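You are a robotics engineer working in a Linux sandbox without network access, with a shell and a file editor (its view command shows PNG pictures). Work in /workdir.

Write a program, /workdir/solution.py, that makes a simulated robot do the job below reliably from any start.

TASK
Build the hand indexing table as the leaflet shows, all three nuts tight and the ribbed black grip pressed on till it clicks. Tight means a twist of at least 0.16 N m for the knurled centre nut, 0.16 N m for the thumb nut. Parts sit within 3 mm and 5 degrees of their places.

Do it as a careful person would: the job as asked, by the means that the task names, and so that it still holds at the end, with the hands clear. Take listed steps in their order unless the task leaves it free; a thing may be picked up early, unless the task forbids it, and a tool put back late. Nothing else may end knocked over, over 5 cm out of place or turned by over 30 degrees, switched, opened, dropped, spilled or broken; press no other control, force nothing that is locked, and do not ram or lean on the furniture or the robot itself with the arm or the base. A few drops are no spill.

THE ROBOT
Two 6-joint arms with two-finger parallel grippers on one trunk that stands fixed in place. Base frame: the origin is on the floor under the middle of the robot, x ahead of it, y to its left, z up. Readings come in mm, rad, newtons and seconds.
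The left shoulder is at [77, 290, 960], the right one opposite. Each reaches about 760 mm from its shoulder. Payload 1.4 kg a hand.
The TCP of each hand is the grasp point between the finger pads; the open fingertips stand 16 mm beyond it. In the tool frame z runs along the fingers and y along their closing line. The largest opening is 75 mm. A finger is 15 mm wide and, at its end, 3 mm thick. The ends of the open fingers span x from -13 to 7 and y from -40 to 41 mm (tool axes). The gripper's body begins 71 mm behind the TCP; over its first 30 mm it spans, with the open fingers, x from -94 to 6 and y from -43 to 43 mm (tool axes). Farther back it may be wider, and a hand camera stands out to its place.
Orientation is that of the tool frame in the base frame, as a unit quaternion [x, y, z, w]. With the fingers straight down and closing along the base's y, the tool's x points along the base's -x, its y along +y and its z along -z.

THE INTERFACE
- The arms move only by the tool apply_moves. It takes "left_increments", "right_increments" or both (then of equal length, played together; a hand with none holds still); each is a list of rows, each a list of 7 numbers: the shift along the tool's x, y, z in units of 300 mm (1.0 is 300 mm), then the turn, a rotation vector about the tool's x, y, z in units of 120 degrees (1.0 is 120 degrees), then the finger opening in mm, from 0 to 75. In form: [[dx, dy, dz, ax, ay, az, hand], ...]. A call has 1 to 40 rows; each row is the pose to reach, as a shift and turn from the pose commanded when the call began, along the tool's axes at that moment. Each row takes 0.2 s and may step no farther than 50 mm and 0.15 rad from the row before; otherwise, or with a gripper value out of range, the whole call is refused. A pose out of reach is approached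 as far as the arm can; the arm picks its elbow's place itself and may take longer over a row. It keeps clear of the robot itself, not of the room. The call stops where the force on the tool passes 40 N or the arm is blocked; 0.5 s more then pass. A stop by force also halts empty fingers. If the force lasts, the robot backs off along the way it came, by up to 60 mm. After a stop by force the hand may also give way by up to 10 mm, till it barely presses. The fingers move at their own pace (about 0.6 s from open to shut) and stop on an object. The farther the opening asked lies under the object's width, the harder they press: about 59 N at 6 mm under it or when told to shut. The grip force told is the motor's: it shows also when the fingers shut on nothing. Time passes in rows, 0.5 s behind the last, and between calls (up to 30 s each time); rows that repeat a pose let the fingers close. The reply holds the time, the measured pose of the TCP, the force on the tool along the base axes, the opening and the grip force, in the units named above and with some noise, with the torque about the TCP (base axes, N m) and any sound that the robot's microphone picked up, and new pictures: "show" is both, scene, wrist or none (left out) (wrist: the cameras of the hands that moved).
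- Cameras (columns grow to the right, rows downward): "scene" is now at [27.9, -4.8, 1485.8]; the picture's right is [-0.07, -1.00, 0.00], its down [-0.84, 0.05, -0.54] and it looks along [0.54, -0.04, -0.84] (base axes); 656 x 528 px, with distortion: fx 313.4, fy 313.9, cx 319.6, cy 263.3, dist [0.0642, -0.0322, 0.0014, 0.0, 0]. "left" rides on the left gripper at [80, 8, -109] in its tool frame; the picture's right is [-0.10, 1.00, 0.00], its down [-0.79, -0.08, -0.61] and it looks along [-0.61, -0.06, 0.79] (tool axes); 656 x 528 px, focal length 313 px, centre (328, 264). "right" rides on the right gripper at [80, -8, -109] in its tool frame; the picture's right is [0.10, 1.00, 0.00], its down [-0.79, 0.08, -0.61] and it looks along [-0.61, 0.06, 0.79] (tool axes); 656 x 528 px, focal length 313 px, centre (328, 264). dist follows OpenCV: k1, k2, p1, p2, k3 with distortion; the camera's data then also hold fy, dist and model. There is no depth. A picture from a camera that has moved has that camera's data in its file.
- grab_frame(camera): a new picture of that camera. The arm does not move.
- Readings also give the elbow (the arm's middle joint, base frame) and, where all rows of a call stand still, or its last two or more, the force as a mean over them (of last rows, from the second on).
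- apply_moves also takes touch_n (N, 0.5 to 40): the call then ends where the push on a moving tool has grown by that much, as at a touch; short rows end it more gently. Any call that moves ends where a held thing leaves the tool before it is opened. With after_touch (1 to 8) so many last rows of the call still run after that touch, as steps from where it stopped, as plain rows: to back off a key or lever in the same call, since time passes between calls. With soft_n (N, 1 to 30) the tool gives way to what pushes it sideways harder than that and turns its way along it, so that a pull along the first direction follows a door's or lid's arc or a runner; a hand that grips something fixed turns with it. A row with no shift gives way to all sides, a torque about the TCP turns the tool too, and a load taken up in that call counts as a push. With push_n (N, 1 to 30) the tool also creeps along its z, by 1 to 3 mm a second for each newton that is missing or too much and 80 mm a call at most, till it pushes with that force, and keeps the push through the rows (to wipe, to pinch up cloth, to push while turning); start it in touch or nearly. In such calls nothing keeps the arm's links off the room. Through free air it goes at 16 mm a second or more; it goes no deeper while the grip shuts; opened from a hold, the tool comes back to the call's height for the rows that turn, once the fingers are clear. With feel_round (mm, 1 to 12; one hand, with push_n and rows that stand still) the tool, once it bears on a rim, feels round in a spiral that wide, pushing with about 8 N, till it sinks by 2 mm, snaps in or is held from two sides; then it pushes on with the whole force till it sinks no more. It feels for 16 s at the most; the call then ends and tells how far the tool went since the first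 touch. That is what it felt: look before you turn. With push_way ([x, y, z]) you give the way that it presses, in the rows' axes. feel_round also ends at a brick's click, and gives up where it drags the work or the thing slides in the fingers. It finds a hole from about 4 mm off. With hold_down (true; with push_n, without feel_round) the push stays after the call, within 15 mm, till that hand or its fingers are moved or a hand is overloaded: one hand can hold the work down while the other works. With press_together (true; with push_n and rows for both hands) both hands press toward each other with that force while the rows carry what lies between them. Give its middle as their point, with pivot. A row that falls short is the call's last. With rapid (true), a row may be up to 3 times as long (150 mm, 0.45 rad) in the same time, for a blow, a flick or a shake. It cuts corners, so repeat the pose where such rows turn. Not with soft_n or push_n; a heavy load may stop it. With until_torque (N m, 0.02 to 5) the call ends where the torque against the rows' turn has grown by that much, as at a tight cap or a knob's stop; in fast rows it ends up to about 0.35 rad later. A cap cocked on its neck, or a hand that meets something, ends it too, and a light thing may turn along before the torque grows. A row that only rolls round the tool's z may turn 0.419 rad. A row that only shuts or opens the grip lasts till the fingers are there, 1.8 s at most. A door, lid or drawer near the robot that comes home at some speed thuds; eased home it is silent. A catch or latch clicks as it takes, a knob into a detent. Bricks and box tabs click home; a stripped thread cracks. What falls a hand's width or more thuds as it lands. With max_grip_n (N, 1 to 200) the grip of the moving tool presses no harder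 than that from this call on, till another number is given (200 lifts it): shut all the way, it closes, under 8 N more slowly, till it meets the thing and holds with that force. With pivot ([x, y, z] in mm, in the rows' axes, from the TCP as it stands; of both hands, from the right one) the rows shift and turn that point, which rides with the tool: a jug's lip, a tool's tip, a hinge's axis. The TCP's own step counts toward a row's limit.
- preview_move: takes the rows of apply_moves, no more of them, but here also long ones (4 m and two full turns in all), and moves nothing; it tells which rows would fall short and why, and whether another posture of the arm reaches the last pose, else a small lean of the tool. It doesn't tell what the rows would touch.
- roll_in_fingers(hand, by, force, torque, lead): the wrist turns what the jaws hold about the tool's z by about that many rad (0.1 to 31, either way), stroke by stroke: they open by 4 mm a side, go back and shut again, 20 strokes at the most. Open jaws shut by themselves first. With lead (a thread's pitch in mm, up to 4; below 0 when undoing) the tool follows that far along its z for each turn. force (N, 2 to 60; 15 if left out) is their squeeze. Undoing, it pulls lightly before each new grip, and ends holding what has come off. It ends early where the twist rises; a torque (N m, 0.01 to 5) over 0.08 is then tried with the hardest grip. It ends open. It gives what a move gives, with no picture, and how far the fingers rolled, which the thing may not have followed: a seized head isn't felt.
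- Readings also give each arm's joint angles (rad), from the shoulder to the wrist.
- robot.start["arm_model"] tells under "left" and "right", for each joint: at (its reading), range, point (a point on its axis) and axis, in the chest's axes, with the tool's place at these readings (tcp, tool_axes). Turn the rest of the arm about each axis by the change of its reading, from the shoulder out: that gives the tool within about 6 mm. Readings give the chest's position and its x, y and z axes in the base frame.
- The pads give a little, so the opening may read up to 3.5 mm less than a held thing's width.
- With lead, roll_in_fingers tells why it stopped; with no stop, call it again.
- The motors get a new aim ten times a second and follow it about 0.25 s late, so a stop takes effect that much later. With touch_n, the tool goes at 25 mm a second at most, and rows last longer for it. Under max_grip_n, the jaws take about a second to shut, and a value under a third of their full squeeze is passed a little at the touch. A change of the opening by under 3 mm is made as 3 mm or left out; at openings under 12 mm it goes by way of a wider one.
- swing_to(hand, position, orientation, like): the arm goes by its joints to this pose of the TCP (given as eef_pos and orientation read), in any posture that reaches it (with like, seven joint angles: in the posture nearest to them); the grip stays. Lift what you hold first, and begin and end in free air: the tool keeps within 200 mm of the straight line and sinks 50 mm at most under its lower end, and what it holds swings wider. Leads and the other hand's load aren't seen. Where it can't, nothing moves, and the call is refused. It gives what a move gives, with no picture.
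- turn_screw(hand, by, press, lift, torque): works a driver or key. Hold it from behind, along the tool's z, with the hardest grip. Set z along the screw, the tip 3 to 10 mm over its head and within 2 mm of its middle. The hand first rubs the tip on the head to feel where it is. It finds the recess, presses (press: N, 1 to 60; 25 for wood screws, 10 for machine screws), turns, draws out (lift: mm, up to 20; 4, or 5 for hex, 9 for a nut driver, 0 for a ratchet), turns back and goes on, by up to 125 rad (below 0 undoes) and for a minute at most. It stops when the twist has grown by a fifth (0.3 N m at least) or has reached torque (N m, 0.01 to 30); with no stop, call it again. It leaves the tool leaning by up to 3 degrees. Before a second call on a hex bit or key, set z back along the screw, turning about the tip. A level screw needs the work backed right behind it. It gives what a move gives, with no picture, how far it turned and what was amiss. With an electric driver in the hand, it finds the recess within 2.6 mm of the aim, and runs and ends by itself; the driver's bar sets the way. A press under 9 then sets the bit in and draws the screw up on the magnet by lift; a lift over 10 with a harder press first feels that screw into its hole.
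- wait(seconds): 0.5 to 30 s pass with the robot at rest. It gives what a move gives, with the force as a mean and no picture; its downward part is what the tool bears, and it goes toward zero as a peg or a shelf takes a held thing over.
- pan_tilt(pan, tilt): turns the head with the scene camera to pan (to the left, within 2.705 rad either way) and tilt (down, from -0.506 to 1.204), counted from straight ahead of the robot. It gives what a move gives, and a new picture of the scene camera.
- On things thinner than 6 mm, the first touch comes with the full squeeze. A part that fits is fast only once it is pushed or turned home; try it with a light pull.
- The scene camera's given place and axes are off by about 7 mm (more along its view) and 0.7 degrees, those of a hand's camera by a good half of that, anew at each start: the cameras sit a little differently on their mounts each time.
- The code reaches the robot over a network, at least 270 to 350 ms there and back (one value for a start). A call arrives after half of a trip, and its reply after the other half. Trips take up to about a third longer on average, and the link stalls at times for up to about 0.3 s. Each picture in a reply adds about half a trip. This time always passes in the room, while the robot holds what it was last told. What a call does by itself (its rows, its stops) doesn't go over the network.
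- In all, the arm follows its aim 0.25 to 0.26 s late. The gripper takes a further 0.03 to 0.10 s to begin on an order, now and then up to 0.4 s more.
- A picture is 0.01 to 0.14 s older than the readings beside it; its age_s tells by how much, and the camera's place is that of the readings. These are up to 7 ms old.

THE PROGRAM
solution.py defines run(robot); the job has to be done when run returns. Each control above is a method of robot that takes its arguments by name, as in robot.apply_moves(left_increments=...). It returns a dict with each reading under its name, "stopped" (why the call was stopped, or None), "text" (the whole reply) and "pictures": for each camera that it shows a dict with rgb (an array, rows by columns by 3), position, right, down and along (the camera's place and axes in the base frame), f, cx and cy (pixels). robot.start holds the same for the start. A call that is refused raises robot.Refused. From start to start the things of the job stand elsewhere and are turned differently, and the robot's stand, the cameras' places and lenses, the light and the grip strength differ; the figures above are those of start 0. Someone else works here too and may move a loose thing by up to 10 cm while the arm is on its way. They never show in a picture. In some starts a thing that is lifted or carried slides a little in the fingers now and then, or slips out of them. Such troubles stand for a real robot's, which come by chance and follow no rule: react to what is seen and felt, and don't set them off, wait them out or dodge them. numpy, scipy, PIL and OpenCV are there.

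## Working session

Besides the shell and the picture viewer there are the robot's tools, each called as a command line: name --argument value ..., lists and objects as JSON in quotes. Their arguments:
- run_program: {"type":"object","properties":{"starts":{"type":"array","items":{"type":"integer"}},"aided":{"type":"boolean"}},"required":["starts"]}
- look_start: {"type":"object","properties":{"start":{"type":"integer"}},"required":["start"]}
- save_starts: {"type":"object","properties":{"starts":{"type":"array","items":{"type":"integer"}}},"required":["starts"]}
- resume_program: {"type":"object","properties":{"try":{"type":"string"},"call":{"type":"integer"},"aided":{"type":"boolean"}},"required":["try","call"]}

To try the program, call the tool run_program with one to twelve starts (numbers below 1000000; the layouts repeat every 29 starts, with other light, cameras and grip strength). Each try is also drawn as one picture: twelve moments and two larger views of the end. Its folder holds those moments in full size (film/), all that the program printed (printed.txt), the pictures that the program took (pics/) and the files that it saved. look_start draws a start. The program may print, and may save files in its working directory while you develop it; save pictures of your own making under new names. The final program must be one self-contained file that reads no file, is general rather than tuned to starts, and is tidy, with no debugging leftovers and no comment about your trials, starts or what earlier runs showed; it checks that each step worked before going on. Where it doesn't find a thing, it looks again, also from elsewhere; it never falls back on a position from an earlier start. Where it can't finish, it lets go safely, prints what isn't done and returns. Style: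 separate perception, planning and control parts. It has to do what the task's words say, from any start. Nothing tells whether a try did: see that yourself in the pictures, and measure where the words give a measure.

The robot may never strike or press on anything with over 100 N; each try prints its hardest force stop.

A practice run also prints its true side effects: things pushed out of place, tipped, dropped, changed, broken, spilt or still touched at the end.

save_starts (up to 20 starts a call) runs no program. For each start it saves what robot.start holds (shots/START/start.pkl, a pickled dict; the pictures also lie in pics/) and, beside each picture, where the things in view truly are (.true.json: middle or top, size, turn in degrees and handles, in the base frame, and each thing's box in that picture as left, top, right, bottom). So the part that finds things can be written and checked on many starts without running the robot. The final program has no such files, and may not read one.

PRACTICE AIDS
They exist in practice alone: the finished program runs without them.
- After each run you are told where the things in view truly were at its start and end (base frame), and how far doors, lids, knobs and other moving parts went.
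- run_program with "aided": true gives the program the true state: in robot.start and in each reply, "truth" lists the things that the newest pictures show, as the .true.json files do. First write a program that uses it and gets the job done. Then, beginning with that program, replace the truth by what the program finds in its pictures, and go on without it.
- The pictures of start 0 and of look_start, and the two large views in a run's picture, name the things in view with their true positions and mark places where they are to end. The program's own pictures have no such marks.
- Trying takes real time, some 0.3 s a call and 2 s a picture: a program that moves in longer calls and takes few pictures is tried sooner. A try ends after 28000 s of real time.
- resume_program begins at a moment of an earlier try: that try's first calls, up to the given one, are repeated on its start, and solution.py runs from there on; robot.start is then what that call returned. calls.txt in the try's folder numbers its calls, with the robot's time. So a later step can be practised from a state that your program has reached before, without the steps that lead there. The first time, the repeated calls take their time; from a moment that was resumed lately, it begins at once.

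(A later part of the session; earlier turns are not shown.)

```bash
cd /workdir; cat fitdev.py; cat cal5.py
```

```text
import sys;sys.path.insert(0,'/workdir/src')
from a_geometry import *
from collections import namedtuple
Fit=namedtuple('Fit','T cov support count')
class View:
    def __init__(self, picture):
        rgb=picture['rgb']
        self.f=picture['f'];self.centre=np.array([picture['cx'],picture['cy']])-0.5
        if picture.get('dist') is not None:
            K=np.array([[self.f,0,self.centre[0]],[0,picture.get('fy',self.f),self.centre[1]],[0,0,1]]);K2=K.copy();K2[1,1]=self.f
            rgb=cv2.undistort(rgb,K,np.asarray(picture['dist'],float),None,K2)
        self.rgb=rgb
        self.T=pose(picture['position'],Rotation.from_matrix(np.c_[picture['right'],picture['down'],picture['along']]).as_matrix())
        self.image=cv2.GaussianBlur(np.sqrt(rgb.astype(np.float32)/255+0.02),(0,0),0.6)
    def project(self,P):
        return P[...,:2]/np.maximum(P[...,2:],1)*self.f+self.centre
    def rays(self,uv):
        uv=np.asarray(uv,float)
        return np.concatenate([(uv-self.centre)/self.f,np.ones(uv.shape[:-1]+(1,))],-1)
    def sample(self,image,uv):
        uv=uv.astype(np.float32)
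        return cv2.remap(image,uv[...,0],uv[...,1],cv2.INTER_LINEAR,borderMode=cv2.BORDER_REPLICATE)
def visible(view,shape,T,others=(),margin=2.0):
    eye=inv(T)[:3,3];e=shape.edges
    a,b=((e[:,k:k+3]*(eye-e[:,:3])).sum(1)>0 for k in (6,9))
    e=e[(a!=b)|(a&(e[:,12]>0))]
    P=carry(T,e[:,:3]);uv=view.project(P)
    h,w=view.rgb.shape[:2]
    k=(P[:,2]>20)&(uv>3).all(1)&(uv[:,0]<w-4)&(uv[:,1]<h-4)
    e,P,uv=e[k],P[k],uv[k]
    if not len(e): return e
    k=shape.cast(eye,e[:,:3]-eye)[0]>1-1.0/P[:,2]
    n=normals(view,T,e)
    for s,To in others:
        o=inv(To)
        for side in (-margin,margin):
            k&=s.cast(o[:3,3],(view.rays(uv+side*n)*P[:,2:])@o[:3,:3].T)[0]>1-1.5/P[:,2]
    return e[k]
def normals(view,T,e):
    t=unit(view.project(carry(T,e[:,:3]+0.05*e[:,3:6]))-view.project(carry(T,e[:,:3])))
    return np.c_[-t[:,1],t[:,0]]
def candidates(view,uv,n,reach,keep=4):
    s=np.arange(-reach-1,reach+1.01,0.5);t=np.c_[n[:,1],-n[:,0]]
    at=uv[:,None]+s[:,None]*n[:,None]
    a,b,c=(view.sample(view.image,at+k*t[:,None]) for k in (-1.2,0,1.2))
    m=(a+b+c)/3
    g=np.linalg.norm(m[:,2:]-m[:,:-2],axis=2);across=np.linalg.norm(a-c,axis=2)[:,1:-1]/2.4
    l,m,r=g[:,:-2],g[:,1:-1],g[:,2:]
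    strength=np.where((m>l)&(m>=r),m**2/(m**2+0.03**2)*(m**2/(m**2+4*across[:,1:-1]**2+1e-9)),0)
    off=s[2:-2]+0.25*(l-r)/np.minimum(l-2*m+r,-1e-6)
    best=np.argsort(-strength,axis=1)[:,:keep]
    strength=np.take_along_axis(strength,best,1)
    return np.where(strength>0,np.take_along_axis(off,best,1),0),strength
def jac(view,T,e,n):
    P=carry(T,e[:,:3])
    g=np.c_[n,-(n*P[:,:2]).sum(1)/P[:,2]]*view.f/P[:,2:]
    g=g@T[:3,:3]
    return np.c_[g,np.cross(e[:,:3],g)]
def fit(view,shape,T0,S,others=(),reaches=(10,4,2.5),start=None):
    u=np.zeros(S.shape[1]) if start is None else np.linalg.pinv(S)@to_twist(inv(T0)@start);T=T0@from_twist(S@u)
    for reach in reaches:
        e=visible(view,shape,T,others)
        if len(e)<8: return Fit(T0,S@S.T,0,0)
        n=normals(view,T,e);off,st=candidates(view,view.project(carry(T,e[:,:3])),n,reach)
        J=jac(view,T,e,n)@S;d=np.zeros_like(u)
        for sg in np.geomspace(reach/2,max(0.45,reach/8),10):
            r=off-(J@d)[:,None];w=st*np.exp(-.5*(r/sg)**2);w/=w.sum(1,keepdims=True)+0.25
            W=w.sum(1)/(sg**2*(1+len(e)/150))
            H=np.eye(len(u))+(J.T*W)@J
            d=np.linalg.solve(H,J.T@((w*off).sum(1)/(sg**2*(1+len(e)/150)))-u)
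        u=u+d;T=T0@from_twist(S@u)
    return Fit(T,S@np.linalg.inv(H)@S.T,(st*np.exp(-.5*(r/.6)**2)).max(1).mean(),len(e))
def coarse(view,shape,T,S,others=(),reach=30):
    e=visible(view,shape,T,others)
    if len(e)<8: return T
    e=e[::max(1,len(e)//250)];n=normals(view,T,e);uv=view.project(carry(T,e[:,:3]))
    im=cv2.GaussianBlur(view.image,(0,0),1.0)
    gx=cv2.Sobel(im,-1,1,0)/8;gy=cv2.Sobel(im,-1,0,1)/8
    ten=np.dstack([(gx*gx).sum(2),(gx*gy).sum(2),(gy*gy).sum(2)]);ten/=(ten[...,0]+ten[...,2]+.02**2)[...,None]
    ten=cv2.GaussianBlur(np.dstack([ten[...,0]-ten[...,2],2*ten[...,1]]),(0,0),1.2)
    g=np.arange(-reach,reach+1,1.5);sh=np.stack(np.meshgrid(g,g),-1).reshape(-1,2)
    v=view.sample(ten,uv[:,None]+sh)
    sc=(v[...,0]*(n[:,:1]**2-n[:,1:]**2)+v[...,1]*2*n[:,:1]*n[:,1:]).mean(0)
    b=sh[sc.argmax()];J=jac(view,T,e,n)@S
    return T@from_twist(S@np.linalg.solve(np.eye(S.shape[1])+J.T@J*10/len(e),J.T@(n@b)*10/len(e)))
def draw(view,items,others=(),scale=3,crop=True,size=None):
    pts=[view.project(carry(T,visible(view,s,T,others)[:,:3])) for s,T in items]
    al=np.vstack(pts)
    if crop and len(al):
        c=(al.max(0)+al.min(0))/2;r=int(np.ptp(al,axis=0).max()/2+8)
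    else: c=view.centre;r=328
    size=size or 480;scale=size/(2*r)
    M=np.array([[-scale,0,size/2+scale*c[0]],[0,-scale,size/2+scale*c[1]]])
    im=cv2.warpAffine((255*(view.rgb[:,:,::-1]/255)**.75).astype(np.uint8),M,(size,size),flags=cv2.INTER_CUBIC)
    for p,col in zip(pts,[(255,0,255),(255,255,0),(0,0,255),(255,0,0)]*5):
        for q in p@M[:,:2].T+M[:,2]: cv2.circle(im,tuple((q*16).astype(int).tolist()),12,col,-1,cv2.LINE_AA,4)
    return im
def calibrate(make,m,obs,fixed=(),rounds=5,reach=3,step=.05):
    """obs: list of [view,T,S,others]; refines model parameters m (dict) and the poses."""
    names=[k for k in m if k not in fixed]
    for it in range(rounds):
        sh=make(**m);alt=[make(**{**m,k:m[k]+step}) for k in names]
        from scipy.spatial import cKDTree
        D=[]
        for a in alt:
            _,ix=cKDTree(np.c_[a.edges[:,:3],3*np.abs(a.edges[:,3:6])]).query(np.c_[sh.edges[:,:3],3*np.abs(sh.edges[:,3:6])])
            d=a.edges[ix,:3]-sh.edges[:,:3];t=sh.edges[:,3:6];d-=t*(d*t).sum(1)[:,None];d/=step;d[np.linalg.norm(d,axis=1)>2.5]=0;D.append(d)
        D=np.stack(D,2);tree=cKDTree(sh.edges[:,:6])
        H=np.eye(len(names))*.5;g=np.zeros(len(names));sup=[]
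        for o in obs:
            view,T,S,others=o
            f=fit(view,sh,T,S,others,(reach,2.5));o[1]=T=f.T;sup.append(f.support)
            e=visible(view,sh,T,others)
            if len(e)<10: continue
            n=normals(view,T,e);off,st=candidates(view,view.project(carry(T,e[:,:3])),n,reach)
            J=jac(view,T,e,n);Jm=np.einsum('ij,ijk->ik',J[:,:3],D[tree.query(e[:,:6])[1]]);Jp=J@S
            sg=max(.5,reach/2*.7**it);w=st*np.exp(-.5*(off/sg)**2);w/=w.sum(1,keepdims=True)+.25
            W=w.sum(1);b=(w*off).sum(1)
            A=np.linalg.inv(np.eye(S.shape[1])+(Jp.T*W)@Jp);B=(Jm.T*W)@Jp
            H+=(Jm.T*W)@Jm-B@A@B.T;g+=Jm.T@b-B@A@(Jp.T@b)
        d=np.linalg.solve(H,g)*1.4
        for k,x in zip(names,d): m[k]+=x
    print('support',np.mean(sup).round(3),{k:round(float(m[k]),2) for k in m})
    return m
def nominal(s):
    sg=1 if s=='left' else -1
    r=unit(np.array([-0.0975*sg,0.9952,0]));a=np.array([-0.6093,-0.0597*sg,0.7907]);a=unit(a-r*(a@r))
    return pose([80,8*sg,-110],np.c_[r,np.cross(a,r),a])
def calibrate2(make,m,obs,fixed=(),rounds=5,reach=3,step=.05,damp=.5):
    """obs: list of [view,T0,S,others,key]; poses keep their prior about T0."""
    from scipy.spatial import cKDTree
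    names=[k for k in m if k not in fixed];out=[None]*len(obs)
    for it in range(rounds):
        cache={}
        for key in set(o[4] for o in obs):
            sh=make(key,**m);D=[]
            for k in names:
                a=make(key,**{**m,k:m[k]+step})
                _,ix=cKDTree(np.c_[a.edges[:,:3],3*np.abs(a.edges[:,3:6])]).query(np.c_[sh.edges[:,:3],3*np.abs(sh.edges[:,3:6])])
                d=a.edges[ix,:3]-sh.edges[:,:3];t=sh.edges[:,3:6];d-=t*(d*t).sum(1)[:,None];d/=step;d[np.linalg.norm(d,axis=1)>2.5]=0;D.append(d)
            cache[key]=(sh,np.stack(D,2),cKDTree(sh.edges[:,:6]))
        H=np.eye(len(names))*damp;g=np.zeros(len(names));sup=[]
        for i,(view,T0,S,others,key) in enumerate(obs):
            sh,D,tree=cache[key]
            f=fit(view,sh,T0,S,others,(reach+3,reach,2.5),start=out[i].T if out[i] else coarse(view,sh,T0,S,others,20));out[i]=f;T=f.T;sup.append(f.support)
            e=visible(view,sh,T,others)
            if len(e)<10: continue
            n=normals(view,T,e);off,st=candidates(view,view.project(carry(T,e[:,:3])),n,reach)
            J=jac(view,T,e,n);Jm=np.einsum('ij,ijk->ik',J[:,:3],D[tree.query(e[:,:6])[1]]);Jp=J@S
            sg=max(.5,reach/2*.7**it);w=st*np.exp(-.5*(off/sg)**2);w/=w.sum(1,keepdims=True)+.25
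            W=w.sum(1);b=(w*off).sum(1);u=np.linalg.pinv(S)@to_twist(inv(T0)@T)
            A=np.linalg.inv(np.eye(S.shape[1])+(Jp.T*W)@Jp);B=(Jm.T*W)@Jp
            H+=(Jm.T*W)@Jm-B@A@B.T;g+=Jm.T@b-B@A@(Jp.T@b-u)
        d=np.linalg.solve(H,g)*1.2
        for k,x in zip(names,d): m[k]+=x
    print('support',np.mean(sup).round(3),{k:round(float(m[k]),2) for k in m})
    return out
from cal2 import *;from util import truth;import cal4,fitdev,sys
mb,F=pickle.load(open('base2.pkl','rb'));BASE=base(**mb)
def finger_solids(w):
    sec=[(15.5,5.5,-6.7,0,2.8),(-11,6,-30,.5,7.6),(-50,7,-80,2.5,24.5),(-67,7,-94,3,25.5)]
    S=[]
    for s in(1,-1):
        for a,b in zip(sec,sec[1:]):
            S.append(Solid([(x,s*(y+w/2),c[0]) for c in(a,b) for x in c[1:3] for y in c[3:5]],'dark',spacing=5))
    return Shape([],(),S+[box((-94,7),(-45,45),(-100,-60),'dark'),box((-80,-4),(-42,42),(-140,-100),'dark')])
HAND=finger_solids(75)
MOUNT={s:nominal(s)@from_twist(np.array(d)*[1,1,1,DEG,DEG,DEG]) for s,d in {'left':[-0.55,2.13,-0.7,0,0.08,0.23],'right':[4.29,-1.53,-5.4,-0.27,-0.05,-0.33]}.items()}
def bearing(R,h,r,t): return Shape([rod(R,(h-t,h),'light'),rod(R,(0,t),'light')],[hole(r,np.array([0,0,h]),Z)],[rod(R-2.5,(t,h-t),'dark')])
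def wheel(R,g,hub,h,r): return Shape([rod(R,(0,g),'gold'),rod(hub,(g,h),'gold')],[hole(r,np.array([0,0,h]),Z)])
def plate(R,g,hub,h,r,s0,sw):
    M=[hole(r,np.array([0,0,h]),Z)]
    for k in range(4):
        T=flat(0,0,g,k*np.pi/2);p=carry(T,[(R-2,sw,0),(s0,sw,0),(s0,-sw,0),(R-2,-sw,0)]);M+=[line(a,b,Z) for a,b in zip(p,p[1:])]
    return Shape([rod(R,(0,g),'light'),rod(hub,(g,h),'light')],M)
def nut(R,h,r): return Shape([rod(R,(0,h),'dark')],[hole(r,np.array([0,0,h]),Z)])
def shell(L,l,W,w,h,r,zc):
    S=[];M=[];y=np.sqrt(r*r-(zc-h)**2)
    for s in(1,-1):
        S+=[box((-l,l),(s*y,s*w),(0,h),'gold')]+[box((t*l,t*L),(s*y,s*W),(0,h),'gold') for t in(1,-1)]
        e=hole(r,np.array([s*L,0,zc]),s*X);e=e[e[:,2]<h];e[:,9:12]=Z;M.append(e)
        M.append(line((s*L,-y,0),(s*L,y,0),s*X))
    return Shape(S,M,[box((-L,L),(-y,y),(0,zc-r),'gold')])
def clamp(W,L,h,d,r,ay,az):
    return Shape([box((-W,W),(-L,L),(az,h),'red')]+[box((-W,W),(s*ay,s*L),(0,az),'red') for s in(1,-1)],[hole(r,np.array([0,s*d,h]),Z) for s in(1,-1)])
def worm(a,b,c,r,re,t0,t1,rt,c0,c1,c2,c3,rc):
    return Shape([rod(r,(b,a),'light',axis=1),rod(re,(c,b),'light',axis=1),rod(rt,(t0,t1),'light',axis=1),rod(rc,(c0,c1),'light',axis=1),rod(rc,(c2,c3),'light',axis=1)])
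def cradle(W,L,t,p0,p1,x0,x1,h):
    return Shape([box((-W,W),(-L,L),(0,t),'light')]+[box((s*x0,s*x1),(u*p0,u*p1),(t,h),'light') for s in(1,-1) for u in(1,-1)])
def grip(R,L,r,cap): return Shape([rod(R,(-L,L),'dark',axis=1)],[hole(r,np.array([0,L,0]),Y),hole(cap,np.array([0,-L,0]),-Y)])
def stand(W,L,t,x0,x1,l,h): return Shape([box((-W,W),(-L,L),(0,t),'light')]+[box((s*x0,s*x1),(-l,l),(t,h),'light') for s in(1,-1)])
K={'thrust bearing':(bearing,dict(R=23,h=17,r=8.5,t=5)),'worm wheel':(wheel,dict(R=32,g=14,hub=16,h=30,r=8.5)),'slotted face plate':(plate,dict(R=46.5,g=10,hub=17,h=26,r=8.5,s0=26,sw=3.5)),
'thumb nut':(nut,dict(R=12,h=14,r=3.2)),'knurled centre nut':(nut,dict(R=15.5,h=14,r=4.2)),'half shell':(shell,dict(L=11.5,l=7.5,W=13,w=10,h=16,r=6.3,zc=17)),'saddle clamp':(clamp,dict(W=7,L=24,h=16,d=17,r=3.6,ay=7,az=5)),
'worm shaft':(worm,dict(a=66,b=-52,c=-66,r=6,re=5,t0=-8,t1=28,rt=10,c0=-24,c1=-20,c2=38,c3=42,rc=8.5)),'worm holder':(cradle,dict(W=20,L=56,t=3,p0=39,p1=49,x0=6.5,x1=15,h=22)),
'ribbed hand grip':(grip,dict(R=20,L=11,r=5,cap=14)),'knob holder':(stand,dict(W=26,L=20,t=3,x0=14,x1=19,l=14,h=8))}
def views():
    V=[]
    for r in('004','005'):
        for e in pickle.load(open(f'runs/{r}_start17/log.pkl','rb')):
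            s=e['side']
            if s in e['rep']['pictures'] and e['w']==75 and e['tag']!='other':
                v=View(e['rep']['pictures'][s]);v.s=s;v.q=np.array(e['rep'][s+'_joint angles']);V.append(v)
    return V
if __name__=='__main__':
    from kin import Chain
    d=pickle.load(open('shots/17/start.pkl','rb'));V=views()
    off={'left':([.74,.18,.18,-3.12,-.93,-3.81],[-.39,.97,-.19,.12,-1.08,-.19]),'right':([-1.07,-.02,.07,-.12,-.74,2.18],[.39,-.97,-.34,-.18,-.74,-.27])}
    for v in V:
        c=Chain(d['arm_model'][v.s]);Tt=v.T@inv(nominal(v.s));q=c.ik(Tt[:3,3],Tt[:3,:3],v.q[c.ix])[0]+(np.array(off[v.s][0])+[0,.4,0,.2,0,0])*DEG
        v.W=pose(c.pt[0])@from_twist(np.array(off[v.s][1])*[1,1,1,DEG,DEG,DEG])@pose(-c.pt[0])@c.fk(q)@MOUNT[v.s]
    TR=truth(17);ims=[]
    def tp(t):
        n=t['name'];y=t['yaw']*DEG+(np.pi/2 if n in('worm holder','ribbed hand grip','knob holder') else 0)
        return flat(*t['centre'][:2],t['centre'][2] if n in('worm shaft','ribbed hand grip') else 740,y)
    partner={'worm shaft':'worm holder','worm holder':'worm shaft','ribbed hand grip':'knob holder','knob holder':'ribbed hand grip'}
    for n,(mk,m) in K.items():
        obs=[];sh=mk(**m)
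        for t in TR:
            if t['name']!=n: continue
            for v in V:
                T=inv(v.W)@tp(t);oth=[(HAND,inv(MOUNT[v.s])),(BASE,inv(v.W)@flat(461.7,16.3,740,-.02))]
                if n in partner: oth+=[(K[partner[n]][0](**K[partner[n]][1]),inv(v.W)@tp(u)) for u in TR if u['name']==partner[n]]
                if T[2,3]>30 and np.linalg.norm(T[:3,3])<330 and np.all(np.abs(T[:2,3]/T[2,3])<[.9,.72]) and len(visible(v,sh,T,oth))>.85*len(visible(v,sh,T)): obs.append([v,T,np.diag([2.5,2.5,.7,.006,.006,.02]),oth,0])
        obs=sorted(obs,key=lambda o:np.linalg.norm(o[1][:3,3]))[:14]
        if not obs: print(n,'none');continue
        print(n,len(obs),end=' ')
        out=calibrate2(lambda k,**m:mk(**m),m,obs,('a','c') ,7,3.5,damp=2)
        ims+=[draw(obs[i][0],[(mk(**m),out[i].T)],obs[i][3],size=400) for i in (0,len(obs)//2)]
    montage(ims,5,'pics/l.png')
```

```bash
cd /workdir; cat cal2.py cal3.py cal4.py kin.py explib.py exp1.py util.py; python3 -c "
import pickle
m,F=pickle.load(open('base2.pkl','rb')) if False else (None,None)
"; ls shots/17 shots/17/pics; cat shots/17/pics/000_scene.true.json | head -60
```

```text
from cal1 import *
def base(x0,x1,hy,r,h,ch,fx,fy,nx,ny,sr,sh,R,top,tr,tip,px,py,pw,pl,gap,floor,post,pin,pinr,stud,studr,half):
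    def cone(r0,r1,z,at): return Solid(np.vstack([np.c_[ring(a,20)+at,np.full(20,b)] for a,b in zip((r0,r0,r1),z)]),'x',sharp=55*DEG)
    S=[Solid(rounded(x0,x1,hy,r,0,h-ch)+rounded(x0+ch,x1-ch,hy-ch,r-ch,0,h),'grey'),rod(R,(h,top),'steel'),rod(tr,(top,tip),'steel')]
    for s in (1,-1):
        S+=[cone(sr,2.8,(h,h+.5,sh),(fx,s*fy)),cone(sr,2.8,(h,h+.5,sh),(nx,s*ny))]
        ys=(s*py-pw,s*py+pw)
        S+=[box((px-pl,px-gap),ys,(h,post),'grey'),box((px+gap,px+pl),ys,(h,post),'grey'),box((px-gap,px+gap),ys,(h,floor),'grey')]
        S+=[rod(pinr,(post,pin),'steel',(px+half,s*py)),rod(studr,(post,stud),'steel',(px-half,s*py))]
    return Shape(S)
if __name__=='__main__':
    m,Ts=pickle.load(open('base.pkl','rb'));m.update(ch=1.5,sh=14.5,h=12,x0=-81,hy=59.5,x1=55.5)
    L=[e for r in ('005',) for e in pickle.load(open(f'runs/{r}_start17/log.pkl','rb')) if e['tag']=='base']
    S=np.diag([8,8,8,.03,.03,.03])
    obs=[[View(e['rep']['pictures'][e['side']]),T,S,()] for e,T in zip(L,Ts)]
    m=calibrate(base,m,obs,fixed=('py','h'),rounds=5,reach=2.5);m=calibrate(base,m,obs,fixed=('py',),rounds=5,reach=1.5)
    sh=base(**m);F=[fit(o[0],sh,o[1],S) for o in obs]
    pickle.dump((m,[(f.T,f.cov) for f in F]),open('base2.pkl','wb'))
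from fitdev import *;from kin import Chain
import pickle
from scipy.optimize import least_squares
np.set_printoptions(suppress=True,precision=2,linewidth=170)
m,F=pickle.load(open('base2.pkl','rb'))
d=pickle.load(open('shots/17/start.pkl','rb'))
C={s:Chain(d['arm_model'][s]) for s in('left','right')}
AL=pickle.load(open(f'runs/005_start17/log.pkl','rb'))
D=[];last={s:C[s].at for s in C};k=0
for e in AL:
    s=e['side'];r=e['rep'];c=C[s]
    Tt=pose(r[s+'_eef_pos'],Rotation.from_quat(r[s+'_orientation']).as_matrix())
    q=c.ik(Tt[:3,3],Tt[:3,:3],e['q'])[0]
    if e['tag']=='base':
        v=View(r['pictures'][s]);D.append(dict(s=s,q=q,dq=q-last[s],Tt=Tt,Tc=v.T,F=F[k]));k+=1
    last[s]=q
M={}
for s in C:
    X_=np.array([to_twist(inv(x['Tt'])@x['Tc']) for x in D if x['s']==s]);print(s,X_.mean(0).round(4).tolist(),X_.std(0)*[1,1,1,57,57,57]);M[s]=from_twist(X_.mean(0))
print('meas sd',np.mean([np.sqrt(np.diag(x['F'][1])) for x in D],0)*[1,1,1,57,57,57])
def grav(c,q):
    T,P,A=c.fk(q,True)
    ms=[(1.5,(P[1]+P[2])/2,1),(1.0,(P[2]+P[3])/2,2),(.45,P[4],3),(.4,P[5],4),(.7,carry(T,[-44,0,-90]),5)]
    return np.array([sum(np.cross(p-P[j],[0,0,-9.81*w])@A[j] for w,p,l in ms if l>=j)/1000 for j in range(6)])
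for x in D: x['g']=grav(C[x['s']],x['q'])
for use in ('obr','ogbr','or'):
    def res(p,raw=False):
        B=flat(p[0],p[1],740+p[3],p[2]);R=[];pr=[p[3]/.1]
        for x in D:
            a=p[4:].reshape(2,-1,6)[int(x['s']=='right')];c=C[x['s']];q=x['q'].copy()
            if 'o' in use: q+=a[1]*DEG
            if 'g' in use: q+=a[2]*DEG*x['g']
            if 'b' in use: q-=a[3]*DEG*np.sign(x['dq'])
            if 's' in use: q+=a[4]*DEG*x['q']
            if 'l' in use: q+=a[6]*DEG*np.tanh(x['g']/.1)
            T=c.fk(q)@M[x['s']]@from_twist(a[0]*[1,1,1,DEG,DEG,DEG])
            if 'r' in use: T=pose(c.pt[0])@from_twist(a[5]*[1,1,1,DEG,DEG,DEG])@pose(-c.pt[0])@T
            R.append(to_twist(inv(B)@T@x['F'][0]))
        R=np.array(R)*[1,1,1,1/DEG,1/DEG,1/DEG]
        if raw: return R
        a=p[4:].reshape(2,-1,6)
        return np.r_[(R/[.5,.5,.5,.2,.2,.2]).ravel(),pr,(a/np.array([[3,3,3,.3,.3,.3]]+[[2]*6]*4+[[3,3,3,1,1,1]]+[[1]*6])).ravel()]
    s=least_squares(res,np.r_[461,28,.08,0,np.zeros(84)],max_nfev=4)
    print(use,'rms',res(s.x,True).std(0),s.x[:4])
    print(s.x[4:].reshape(2,-1,6)[:,[0,1,2,3,5]])
print(np.array([x['g'] for x in D]).mean(0),np.array([x['g'] for x in D]).std(0))
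from fitdev import *;from util import montage
import pickle
np.set_printoptions(suppress=True,precision=2,linewidth=170)
DUMMY=box((-50,-49),(0,1),(-150,-149),'x')
def hand(key,**m):
    side,w=key;sg=1 if side=='left' else -1;M=[]
    for s,a in ((1,'a'),(-1,'b')):
        def P(n): return (m[a+n+'x'],sg*s*(m[a+n+'y']+w/2),m[a+n+'z'])
        out=[P('t'),P('k'),P('l'),P('o'),P('e')]
        M+=[line(p,q,X) for p,q in zip(out,out[1:])]
        M.append(line(P('f'),P('i'),X))
        back=[P('p'),P('q'),P('r')]
        M+=[line(p,q,-Y*sg*s) for p,q in zip(back,back[1:])]
        if s<0: M.append(line(P('o'),np.array(P('o'))+[0,sg*19,0],X))
        else: M.append(line((m['cx'],sg*(w/2-2),m['cz']),(m['cx'],sg*(w/2-24),m['cz']),X))
    M+=[hole(m['hr'],np.array([m['hx'],y*m['hy'],m['hz']]),-Z) for y in (-1,0,1)]
    return Shape([],M,[DUMMY])
def Sm(T,k=1):
    A=np.zeros((6,6));R=T[:3,:3].T;c=inv(T)[:3,3]
    A[:3,:3]=R*np.array([2.5,2.5,4])*k;A[3:,3:]=R*.25*DEG*k;A[:3,3:]=np.cross(c,A[3:,3:].T).T
    return A
def best(view,sh,T,S):
    F=[fit(view,sh,T,S,(),(8,4,2.5),start=coarse(view,sh,shifted(T,[0,0,z]),S,(),24)) for z in (-7,-3.5,0,3.5,7)]
    return max(F,key=lambda f:f.support)
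if __name__=='__main__':
    m=dict(hx=2.5,hy=20,hz=-80.3,hr=1.3,cx=2.5,cz=-60.4)
    for a in 'ab':
        for n,p in dict(t=(6,2.3,15),k=(5.9,7.6,-11.7),l=(6.2,23.3,-50),o=(3.4,25.3,-67.4) if a=='a' else (6.5,25,-62),e=(-12,25.2,-67.4) if a=='a' else (-18,25,-62),f=(6.3,0,15),i=(7,3.3,-50),p=(-2.5,0,15),q=(-23,.6,-5),r=(-38,1.5,-22)).items():
            for c,x in zip('xyz',p): m[a+n+c]=x
    obs=[]
    for i in range(0,29):
        d=pickle.load(open(f'shots/{i}/start.pkl','rb'))
        for s in('left','right'):
            T=inv(nominal(s));obs.append([View(d['pictures'][s]),T,Sm(T),(),(s,75.)])
    pri={'left':np.array([-0.55,2.13,-0.7,0,0.08,0.23]),'right':np.array([4.29,-1.53,-5.4,-0.27,-0.05,-0.33])}
    for e in pickle.load(open(f'runs/005_start17/log.pkl','rb')):
        if e['tag']=='fingers' and e['w'] in(15,45,75):
            s=e['side'];T=inv(nominal(s)@from_twist(pri[s]*[1,1,1,DEG,DEG,DEG]))
            obs+=[[View(e['rep']['pictures'][s]),T,Sm(T,.08),(),(s,e['w'])]]*4
    import fitdev;oc=coarse
    fx=[a+n for a in 'ab' for n in ('tz','fz','iz','pz','qz','rz','ex')]
    for k in range(3):
        H={key:hand(key,**m) for key in set(o[4] for o in obs)}
        st={id(o[0]):best(o[0],H[o[4]],o[1],o[2]).T for o in obs}
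        fitdev.coarse=lambda v,*a:st[id(v)]
        out=calibrate2(hand,m,obs,fx,4,3 if k==0 else 2,damp=3)
    D=np.array([to_twist(o[1]@inv(f.T)) for o,f in zip(obs,out)])*[1,1,1,57,57,57]
    print(D[:58].mean(0),D[:58].std(0));print(D[34:36]);print(D[58::4]);print(np.array([f.support for f in out]))
    pickle.dump(m,open('hand.pkl','wb'))
    montage([draw(obs[i][0],[(hand(obs[i][4],**m),out[i].T)],size=900) for i in (35,74)],2,'pics/l.png')
import numpy as np
from scipy.spatial.transform import Rotation as Rot
def rot(v):
    v=np.asarray(v,float);a=np.sqrt(v@v)
    if a<1e-12: return np.eye(3)
    x,y,z=v/a;K=np.array([[0,-z,y],[z,0,-x],[-y,x,0]])
    return np.eye(3)+np.sin(a)*K+(1-np.cos(a))*K@K
class Chain:
    def __init__(s,m,chest=(0,0,960)):
        s.ix=[i for i in range(7) if np.any(m['axis'][i])]
        s.at=np.array(m['at'])[s.ix];s.rng=np.array(m['range'])[s.ix]
        s.pt=np.array(m['point'])[s.ix]+chest;s.ax=np.array(m['axis'])[s.ix];s.ax/=np.linalg.norm(s.ax,axis=1)[:,None]
        s.T0=np.eye(4);s.T0[:3,3]=np.array(m['tcp'])+chest;s.T0[:3,:3]=Rot.from_matrix(np.array(m['tool_axes']).T).as_matrix()
    def fk(s,q,full=False):
        T=np.eye(4);P=[];A=[]
        for i in range(6):
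            P.append(T[:3,:3]@s.pt[i]+T[:3,3]);A.append(T[:3,:3]@s.ax[i])
            R=rot(s.ax[i]*(q[i]-s.at[i]));M=np.eye(4);M[:3,:3]=R;M[:3,3]=s.pt[i]-R@s.pt[i];T=T@M
        T=T@s.T0
        return (T,np.array(P),np.array(A)) if full else T
    def ik(s,p,R,q):
        q=q.copy()
        for it in range(40):
            T,P,A=s.fk(q,True)
            e=np.r_[p-T[:3,3],200*Rot.from_matrix(R@T[:3,:3].T).as_rotvec()]
            if np.linalg.norm(e)<.05: break
            J=np.vstack([np.cross(A,T[:3,3]-P).T,200*A.T])
            dq=np.linalg.solve(J.T@J+20*np.eye(6),J.T@e)
            q+=dq*min(1,.4/np.abs(dq).max())
        return q,np.linalg.norm(e)
import numpy as np, pickle
from scipy.spatial.transform import Rotation as Rot
DOWN=np.diag([-1.,1,-1])
LOG=[]
def ori(yaw=0,pitch=0,roll=0):
    return Rot.from_euler('ZYX',[yaw,-pitch,roll],degrees=True).as_matrix()@DOWN
class Arm:
    def __init__(s,robot,side):
        s.r=robot;s.side=side
        s.p=np.array(robot.start[side+'_eef_pos']);s.R=Rot.from_quat(robot.start[side+'_orientation']).as_matrix();s.w=75
    def go(s,p,R=None,w=None,show='none',step=30,hold=2,tag='',**kw):
        w=s.w if w is None else w
        R=s.R if R is None else R
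        d=s.R.T@(np.array(p)-s.p);rv=Rot.from_matrix(s.R.T@R).as_rotvec()
        n=int(max(1,np.ceil(np.linalg.norm(d)/step),np.ceil(np.linalg.norm(rv)/0.12)))
        rows=[list(d*k/n/300)+list(rv*k/n/np.radians(120))+[w] for k in range(1,n+1)]
        rows+= [rows[-1]]*hold
        rep=s.r.apply_moves(**{s.side+'_increments':rows},show=show,**kw)
        s.p=np.array(p,float);s.R=R;s.w=w
        LOG.append(dict(side=s.side,p=s.p,R=R,w=w,tag=tag,rep=rep))
        return rep
def save():
    pickle.dump(LOG,open('log.pkl','wb'))
import numpy as np, pickle
from kin import *
from explib import *
class Arm2(Arm):
    def __init__(s,robot,side):
        super().__init__(robot,side);s.c=Chain(robot.start['arm_model'][side]);s.q=s.c.at.copy()
    def ok(s,p,R):
        q,e=s.c.ik(np.array(p,float),R,s.q)
        return e<1 and np.all(q>s.c.rng[:,0]+.04) and np.all(q<s.c.rng[:,1]-.04),q
    def to(s,p,R,tag='',show='none',w=None):
        ok,q=s.ok(p,R)
        if not ok: return None
        n=int(np.ceil(np.abs(q-s.q).max()/0.07))+1
        Ts=[s.c.fk(s.q+(q-s.q)*k/n) for k in range(1,n+1)]
        Ts[-1][:3,:3]=R;Ts[-1][:3,3]=p
        return s.rows(Ts+[Ts[-1]]*2,q,tag,show,w)
    def rows(s,Ts,q,tag='',show='none',w=None):
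        w=s.w if w is None else w
        for k in range(0,len(Ts),40):
            part=Ts[k:k+40]
            rows=[list(s.R.T@(T[:3,3]-s.p)/300)+list(Rot.from_matrix(s.R.T@T[:3,:3]).as_rotvec()/np.radians(120))+[w] for T in part]
            rep=s.r.apply_moves(**{s.side+'_increments':rows},show=show if k+40>=len(Ts) else 'none')
            s.p=part[-1][:3,3].copy();s.R=part[-1][:3,:3].copy()
            if rep['stopped'] or any('reach' in k for k in rep): print('TROUBLE',tag,rep['stopped'],[v for k,v in rep.items() if 'reach' in k])
        s.q=q;s.w=w
        LOG.append(dict(side=s.side,p=s.p,R=s.R,w=w,tag=tag,rep=rep,q=q))
        return rep
def run(robot):
    A={s:Arm2(robot,s) for s in ('left','right')};L=A['left'];R=A['right']
    rng=np.random.default_rng(0)
    R.to([280,-450,980],ori(0))
    B=np.array([445,28,755])
    for a,sg in ((L,1),(R,-1)):
        a.to([350,sg*100,920],ori(0))
        n=0
        while n<22:
            yaw=-sg*rng.uniform(-60,130);lean=rng.uniform(-10,40);ld=np.radians(-sg*rng.uniform(0,70))
            Rm=rot(np.radians(lean)*np.array([np.sin(ld),-np.cos(ld),0]))@ori(yaw)
            d=Rm@np.array([-0.3,0,.95]);cam=B-d*rng.uniform(200,260)+rng.normal(0,12,3)
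            p=cam-Rm@[80,0,-109]
            if p[2]<862 or p[0]>480 or cam[2]<900: continue
            if not a.ok(p,Rm)[0]: continue
            q=a.ok(p,Rm)[1]
            if min(a.c.fk(a.q+(q-a.q)*k/10)[2,3] for k in range(11))<860: continue
            a.to(p,Rm,'base','wrist');n+=1
        a.to([280,sg*300,950],ori(0))
        for w in (75,60,45,30,15,0):
            a.to([280,sg*300,950],ori(0,25),'fingers','wrist',w=w)
        a.to([280,sg*300,950],ori(0,25),w=75)
        # fine positioning
        a.to([330,sg*200,900],ori(0,10),'fine0')
        q0=a.q.copy()
        for k in range(6):
            dq=rng.normal(0,.01,6);q=q0+dq
            Ts=[a.c.fk(q)]*3
            a.rows(Ts,q,'plain')
            amp=np.radians([.3,1.1,1.1,.6,.5,.7])
            Ts=[a.c.fk(q+amp*(-1)**(j//2)*(1-(j//2)/6)) for j in range(12)]+[a.c.fk(q)]*2
            a.rows(Ts,q,'dither')
        for j in range(6):
            for k in list(range(1,5))+list(range(3,-4,-1)):
                q=q0.copy();q[j]+=np.radians(.3)*k
                if sg>0: a.rows([a.c.fk(q)]*2,q,f'step{j}')
        a.to([280,sg*450,980],ori(0))
    # the right camera looks at the left gripper
    L.to([330,60,930],ori(0),w=40)
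    for yaw in (0,-45,-90,-130,45):
        if L.to([330,60,930],ori(yaw),w=40) is None: continue
        R.to([300,-110,900],ori(90,55),'other','wrist')
    L.to([280,450,980],ori(0),w=75);R.to([280,-450,980],ori(0),'scene','scene')
    save()
import numpy as np, cv2, json, pickle, glob
def loadpic(path):
    d=json.load(open(path.replace('.png','.json')))
    d={k:(np.array(v) if isinstance(v,list) else v) for k,v in d.items()}
    d['rgb']=cv2.imread(path)[:,:,::-1].copy()
    return d
def ray(p,u,v):
    K=np.array([[p['f'],0,p['cx']],[0,p.get('fy',p['f']),p['cy']],[0,0,1]])
    x=cv2.undistortPoints(np.array([[[u,v]]],float),K,np.array(p.get('dist',np.zeros(5)),float))[0,0]
    return p['right']*x[0]+p['down']*x[1]+p['along']
def onplane(p,u,v,z):
    r=ray(p,u,v);return p['position']+r*(z-p['position'][2])/r[2]
def truth(i):
    T={}
    for c in ['scene','left','right']:
        for t in json.load(open(f'/workdir/shots/{i}/pics/000_{c}.true.json'))['things']:
            T[(t['name'],tuple(t['centre']))]=t
    return list(T.values())
def montage(ims,cols,path,size=None):
    if size: ims=[cv2.resize(i,size,interpolation=cv2.INTER_CUBIC if size[0]>i.shape[1] else cv2.INTER_AREA) for i in ims]
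    ims=list(ims)
    while len(ims)%cols: ims.append(np.zeros_like(ims[0]))
    cv2.imwrite(path,np.vstack([np.hstack(ims[k:k+cols]) for k in range(0,len(ims),cols)]))
shots/17:
pics
start.pkl

shots/17/pics:
000_left.json
000_left.png
000_left.true.json
000_right.json
000_right.png
000_right.true.json
000_scene.json
000_scene.png
000_scene.true.json
{"time_s": 0.0, "things": [{"name": "thrust bearing", "centre": [449.0, 108.0, 748.0], "size": [46.0, 46.0, 17.0], "yaw": 26.0, "tilt": 0, "foot_top_z": [740.0, 757.0], "box": [285, 234, 303, 253]}, {"name": "worm wheel", "centre": [307.0, 206.0, 755.0], "size": [65.0, 65.0, 30.0], "yaw": -14.0, "tilt": 0, "foot_top_z": [740.0, 770.0], "box": [235, 276, 263, 303]}, {"name": "slotted face plate", "centre": [436.0, 309.0, 753.0], "size": [94.0, 94.0, 26.0], "yaw": -122.0, "tilt": 0, "foot_top_z": [740.0, 766.0], "box": [210, 228, 239, 258]}, {"name": "worm shaft", "centre": [505.0, -152.0, 760.0], "size": [20.0, 20.0, 132.0], "yaw": -15.0, "tilt": 90, "foot_top_z": [750.0, 770.0], "box": [368, 220, 417, 240]}, {"name": "half shell", "centre": [428.0, -123.0, 748.0], "size": [23.0, 26.0, 16.0], "yaw": -119.0, "tilt": 0, "foot_top_z": [740.0, 756.0], "box": [374, 249, 386, 263]}, {"name": "saddle clamp", "centre": [306.0, -306.0, 748.0], "size": [14.0, 48.0, 16.0], "yaw": 19.0, "tilt": 0, "foot_top_z": [740.0, 756.0], "box": [446, 301, 470, 313]}, {"name": "half shell", "centre": [225.0, 30.0, 748.0], "size": [23.0, 26.0, 16.0], "yaw": -153.0, "tilt": 0, "foot_top_z": [740.0, 756.0], "box": [309, 320, 323, 334]}, {"name": "saddle clamp", "centre": [439.0, -290.0, 748.0], "size": [14.0, 48.0, 16.0], "yaw": -49.0, "tilt": 0, "foot_top_z": [740.0, 756.0]}, {"name": "thumb nut", "centre": [299.0, 23.0, 747.0], "size": [24.0, 24.0,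 14.0], "yaw": -62.0, "tilt": 0, "foot_top_z": [740.0, 754.0], "box": [315, 292, 326, 304]}, {"name": "thumb nut", "centre": [240.0, -60.0, 747.0], "size": [24.0, 24.0, 14.0], "yaw": -111.0, "tilt": 0, "foot_top_z": [740.0, 754.0], "box": [348, 319, 360, 330]}, {"name": "knurled centre nut", "centre": [365.0, 98.0, 747.0], "size": [31.0, 31.0, 14.0], "yaw": 123.0, "tilt": 0, "foot_top_z": [740.0, 754.0], "box": [288, 265, 301, 278]}, {"name": "ribbed hand grip", "centre": [541.0, -263.0, 764.0], "size": [40.0, 40.0, 22.0], "yaw": -93.0, "tilt": 87, "foot_top_z": [743.0, 784.0]}, {"name": "worm holder", "centre": [508.0, -143.0, 751.0], "size": [112.0, 40.0, 22.0], "yaw": -108.0, "tilt": 0, "foot_top_z": [740.0, 762.0], "box": [366, 219, 409, 245]}, {"name": "knob holder", "centre": [540.0, -264.0, 744.0], "size": [40.0, 52.0, 8.0], "yaw": -93.0, "tilt": 0, "foot_top_z": [740.0, 748.0]}, {"name": "sample gear", "centre": [355.0, -438.0, 749.0], "size": [52.0, 52.0, 18.0], "yaw": -90.0, "tilt": 0, "foot_top_z": [740.0, 758.0], "box": [498, 281, 525, 305]}, {"name": "hand table leaflet", "centre": [667.0, 112.0, 873.0], "size": [420.0, 193.0, 265.0], "yaw": -92.0, "tilt": 0, "foot_top_z": [740.0, 1005.0], "box": [252, 84, 391, 215]}]}
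```

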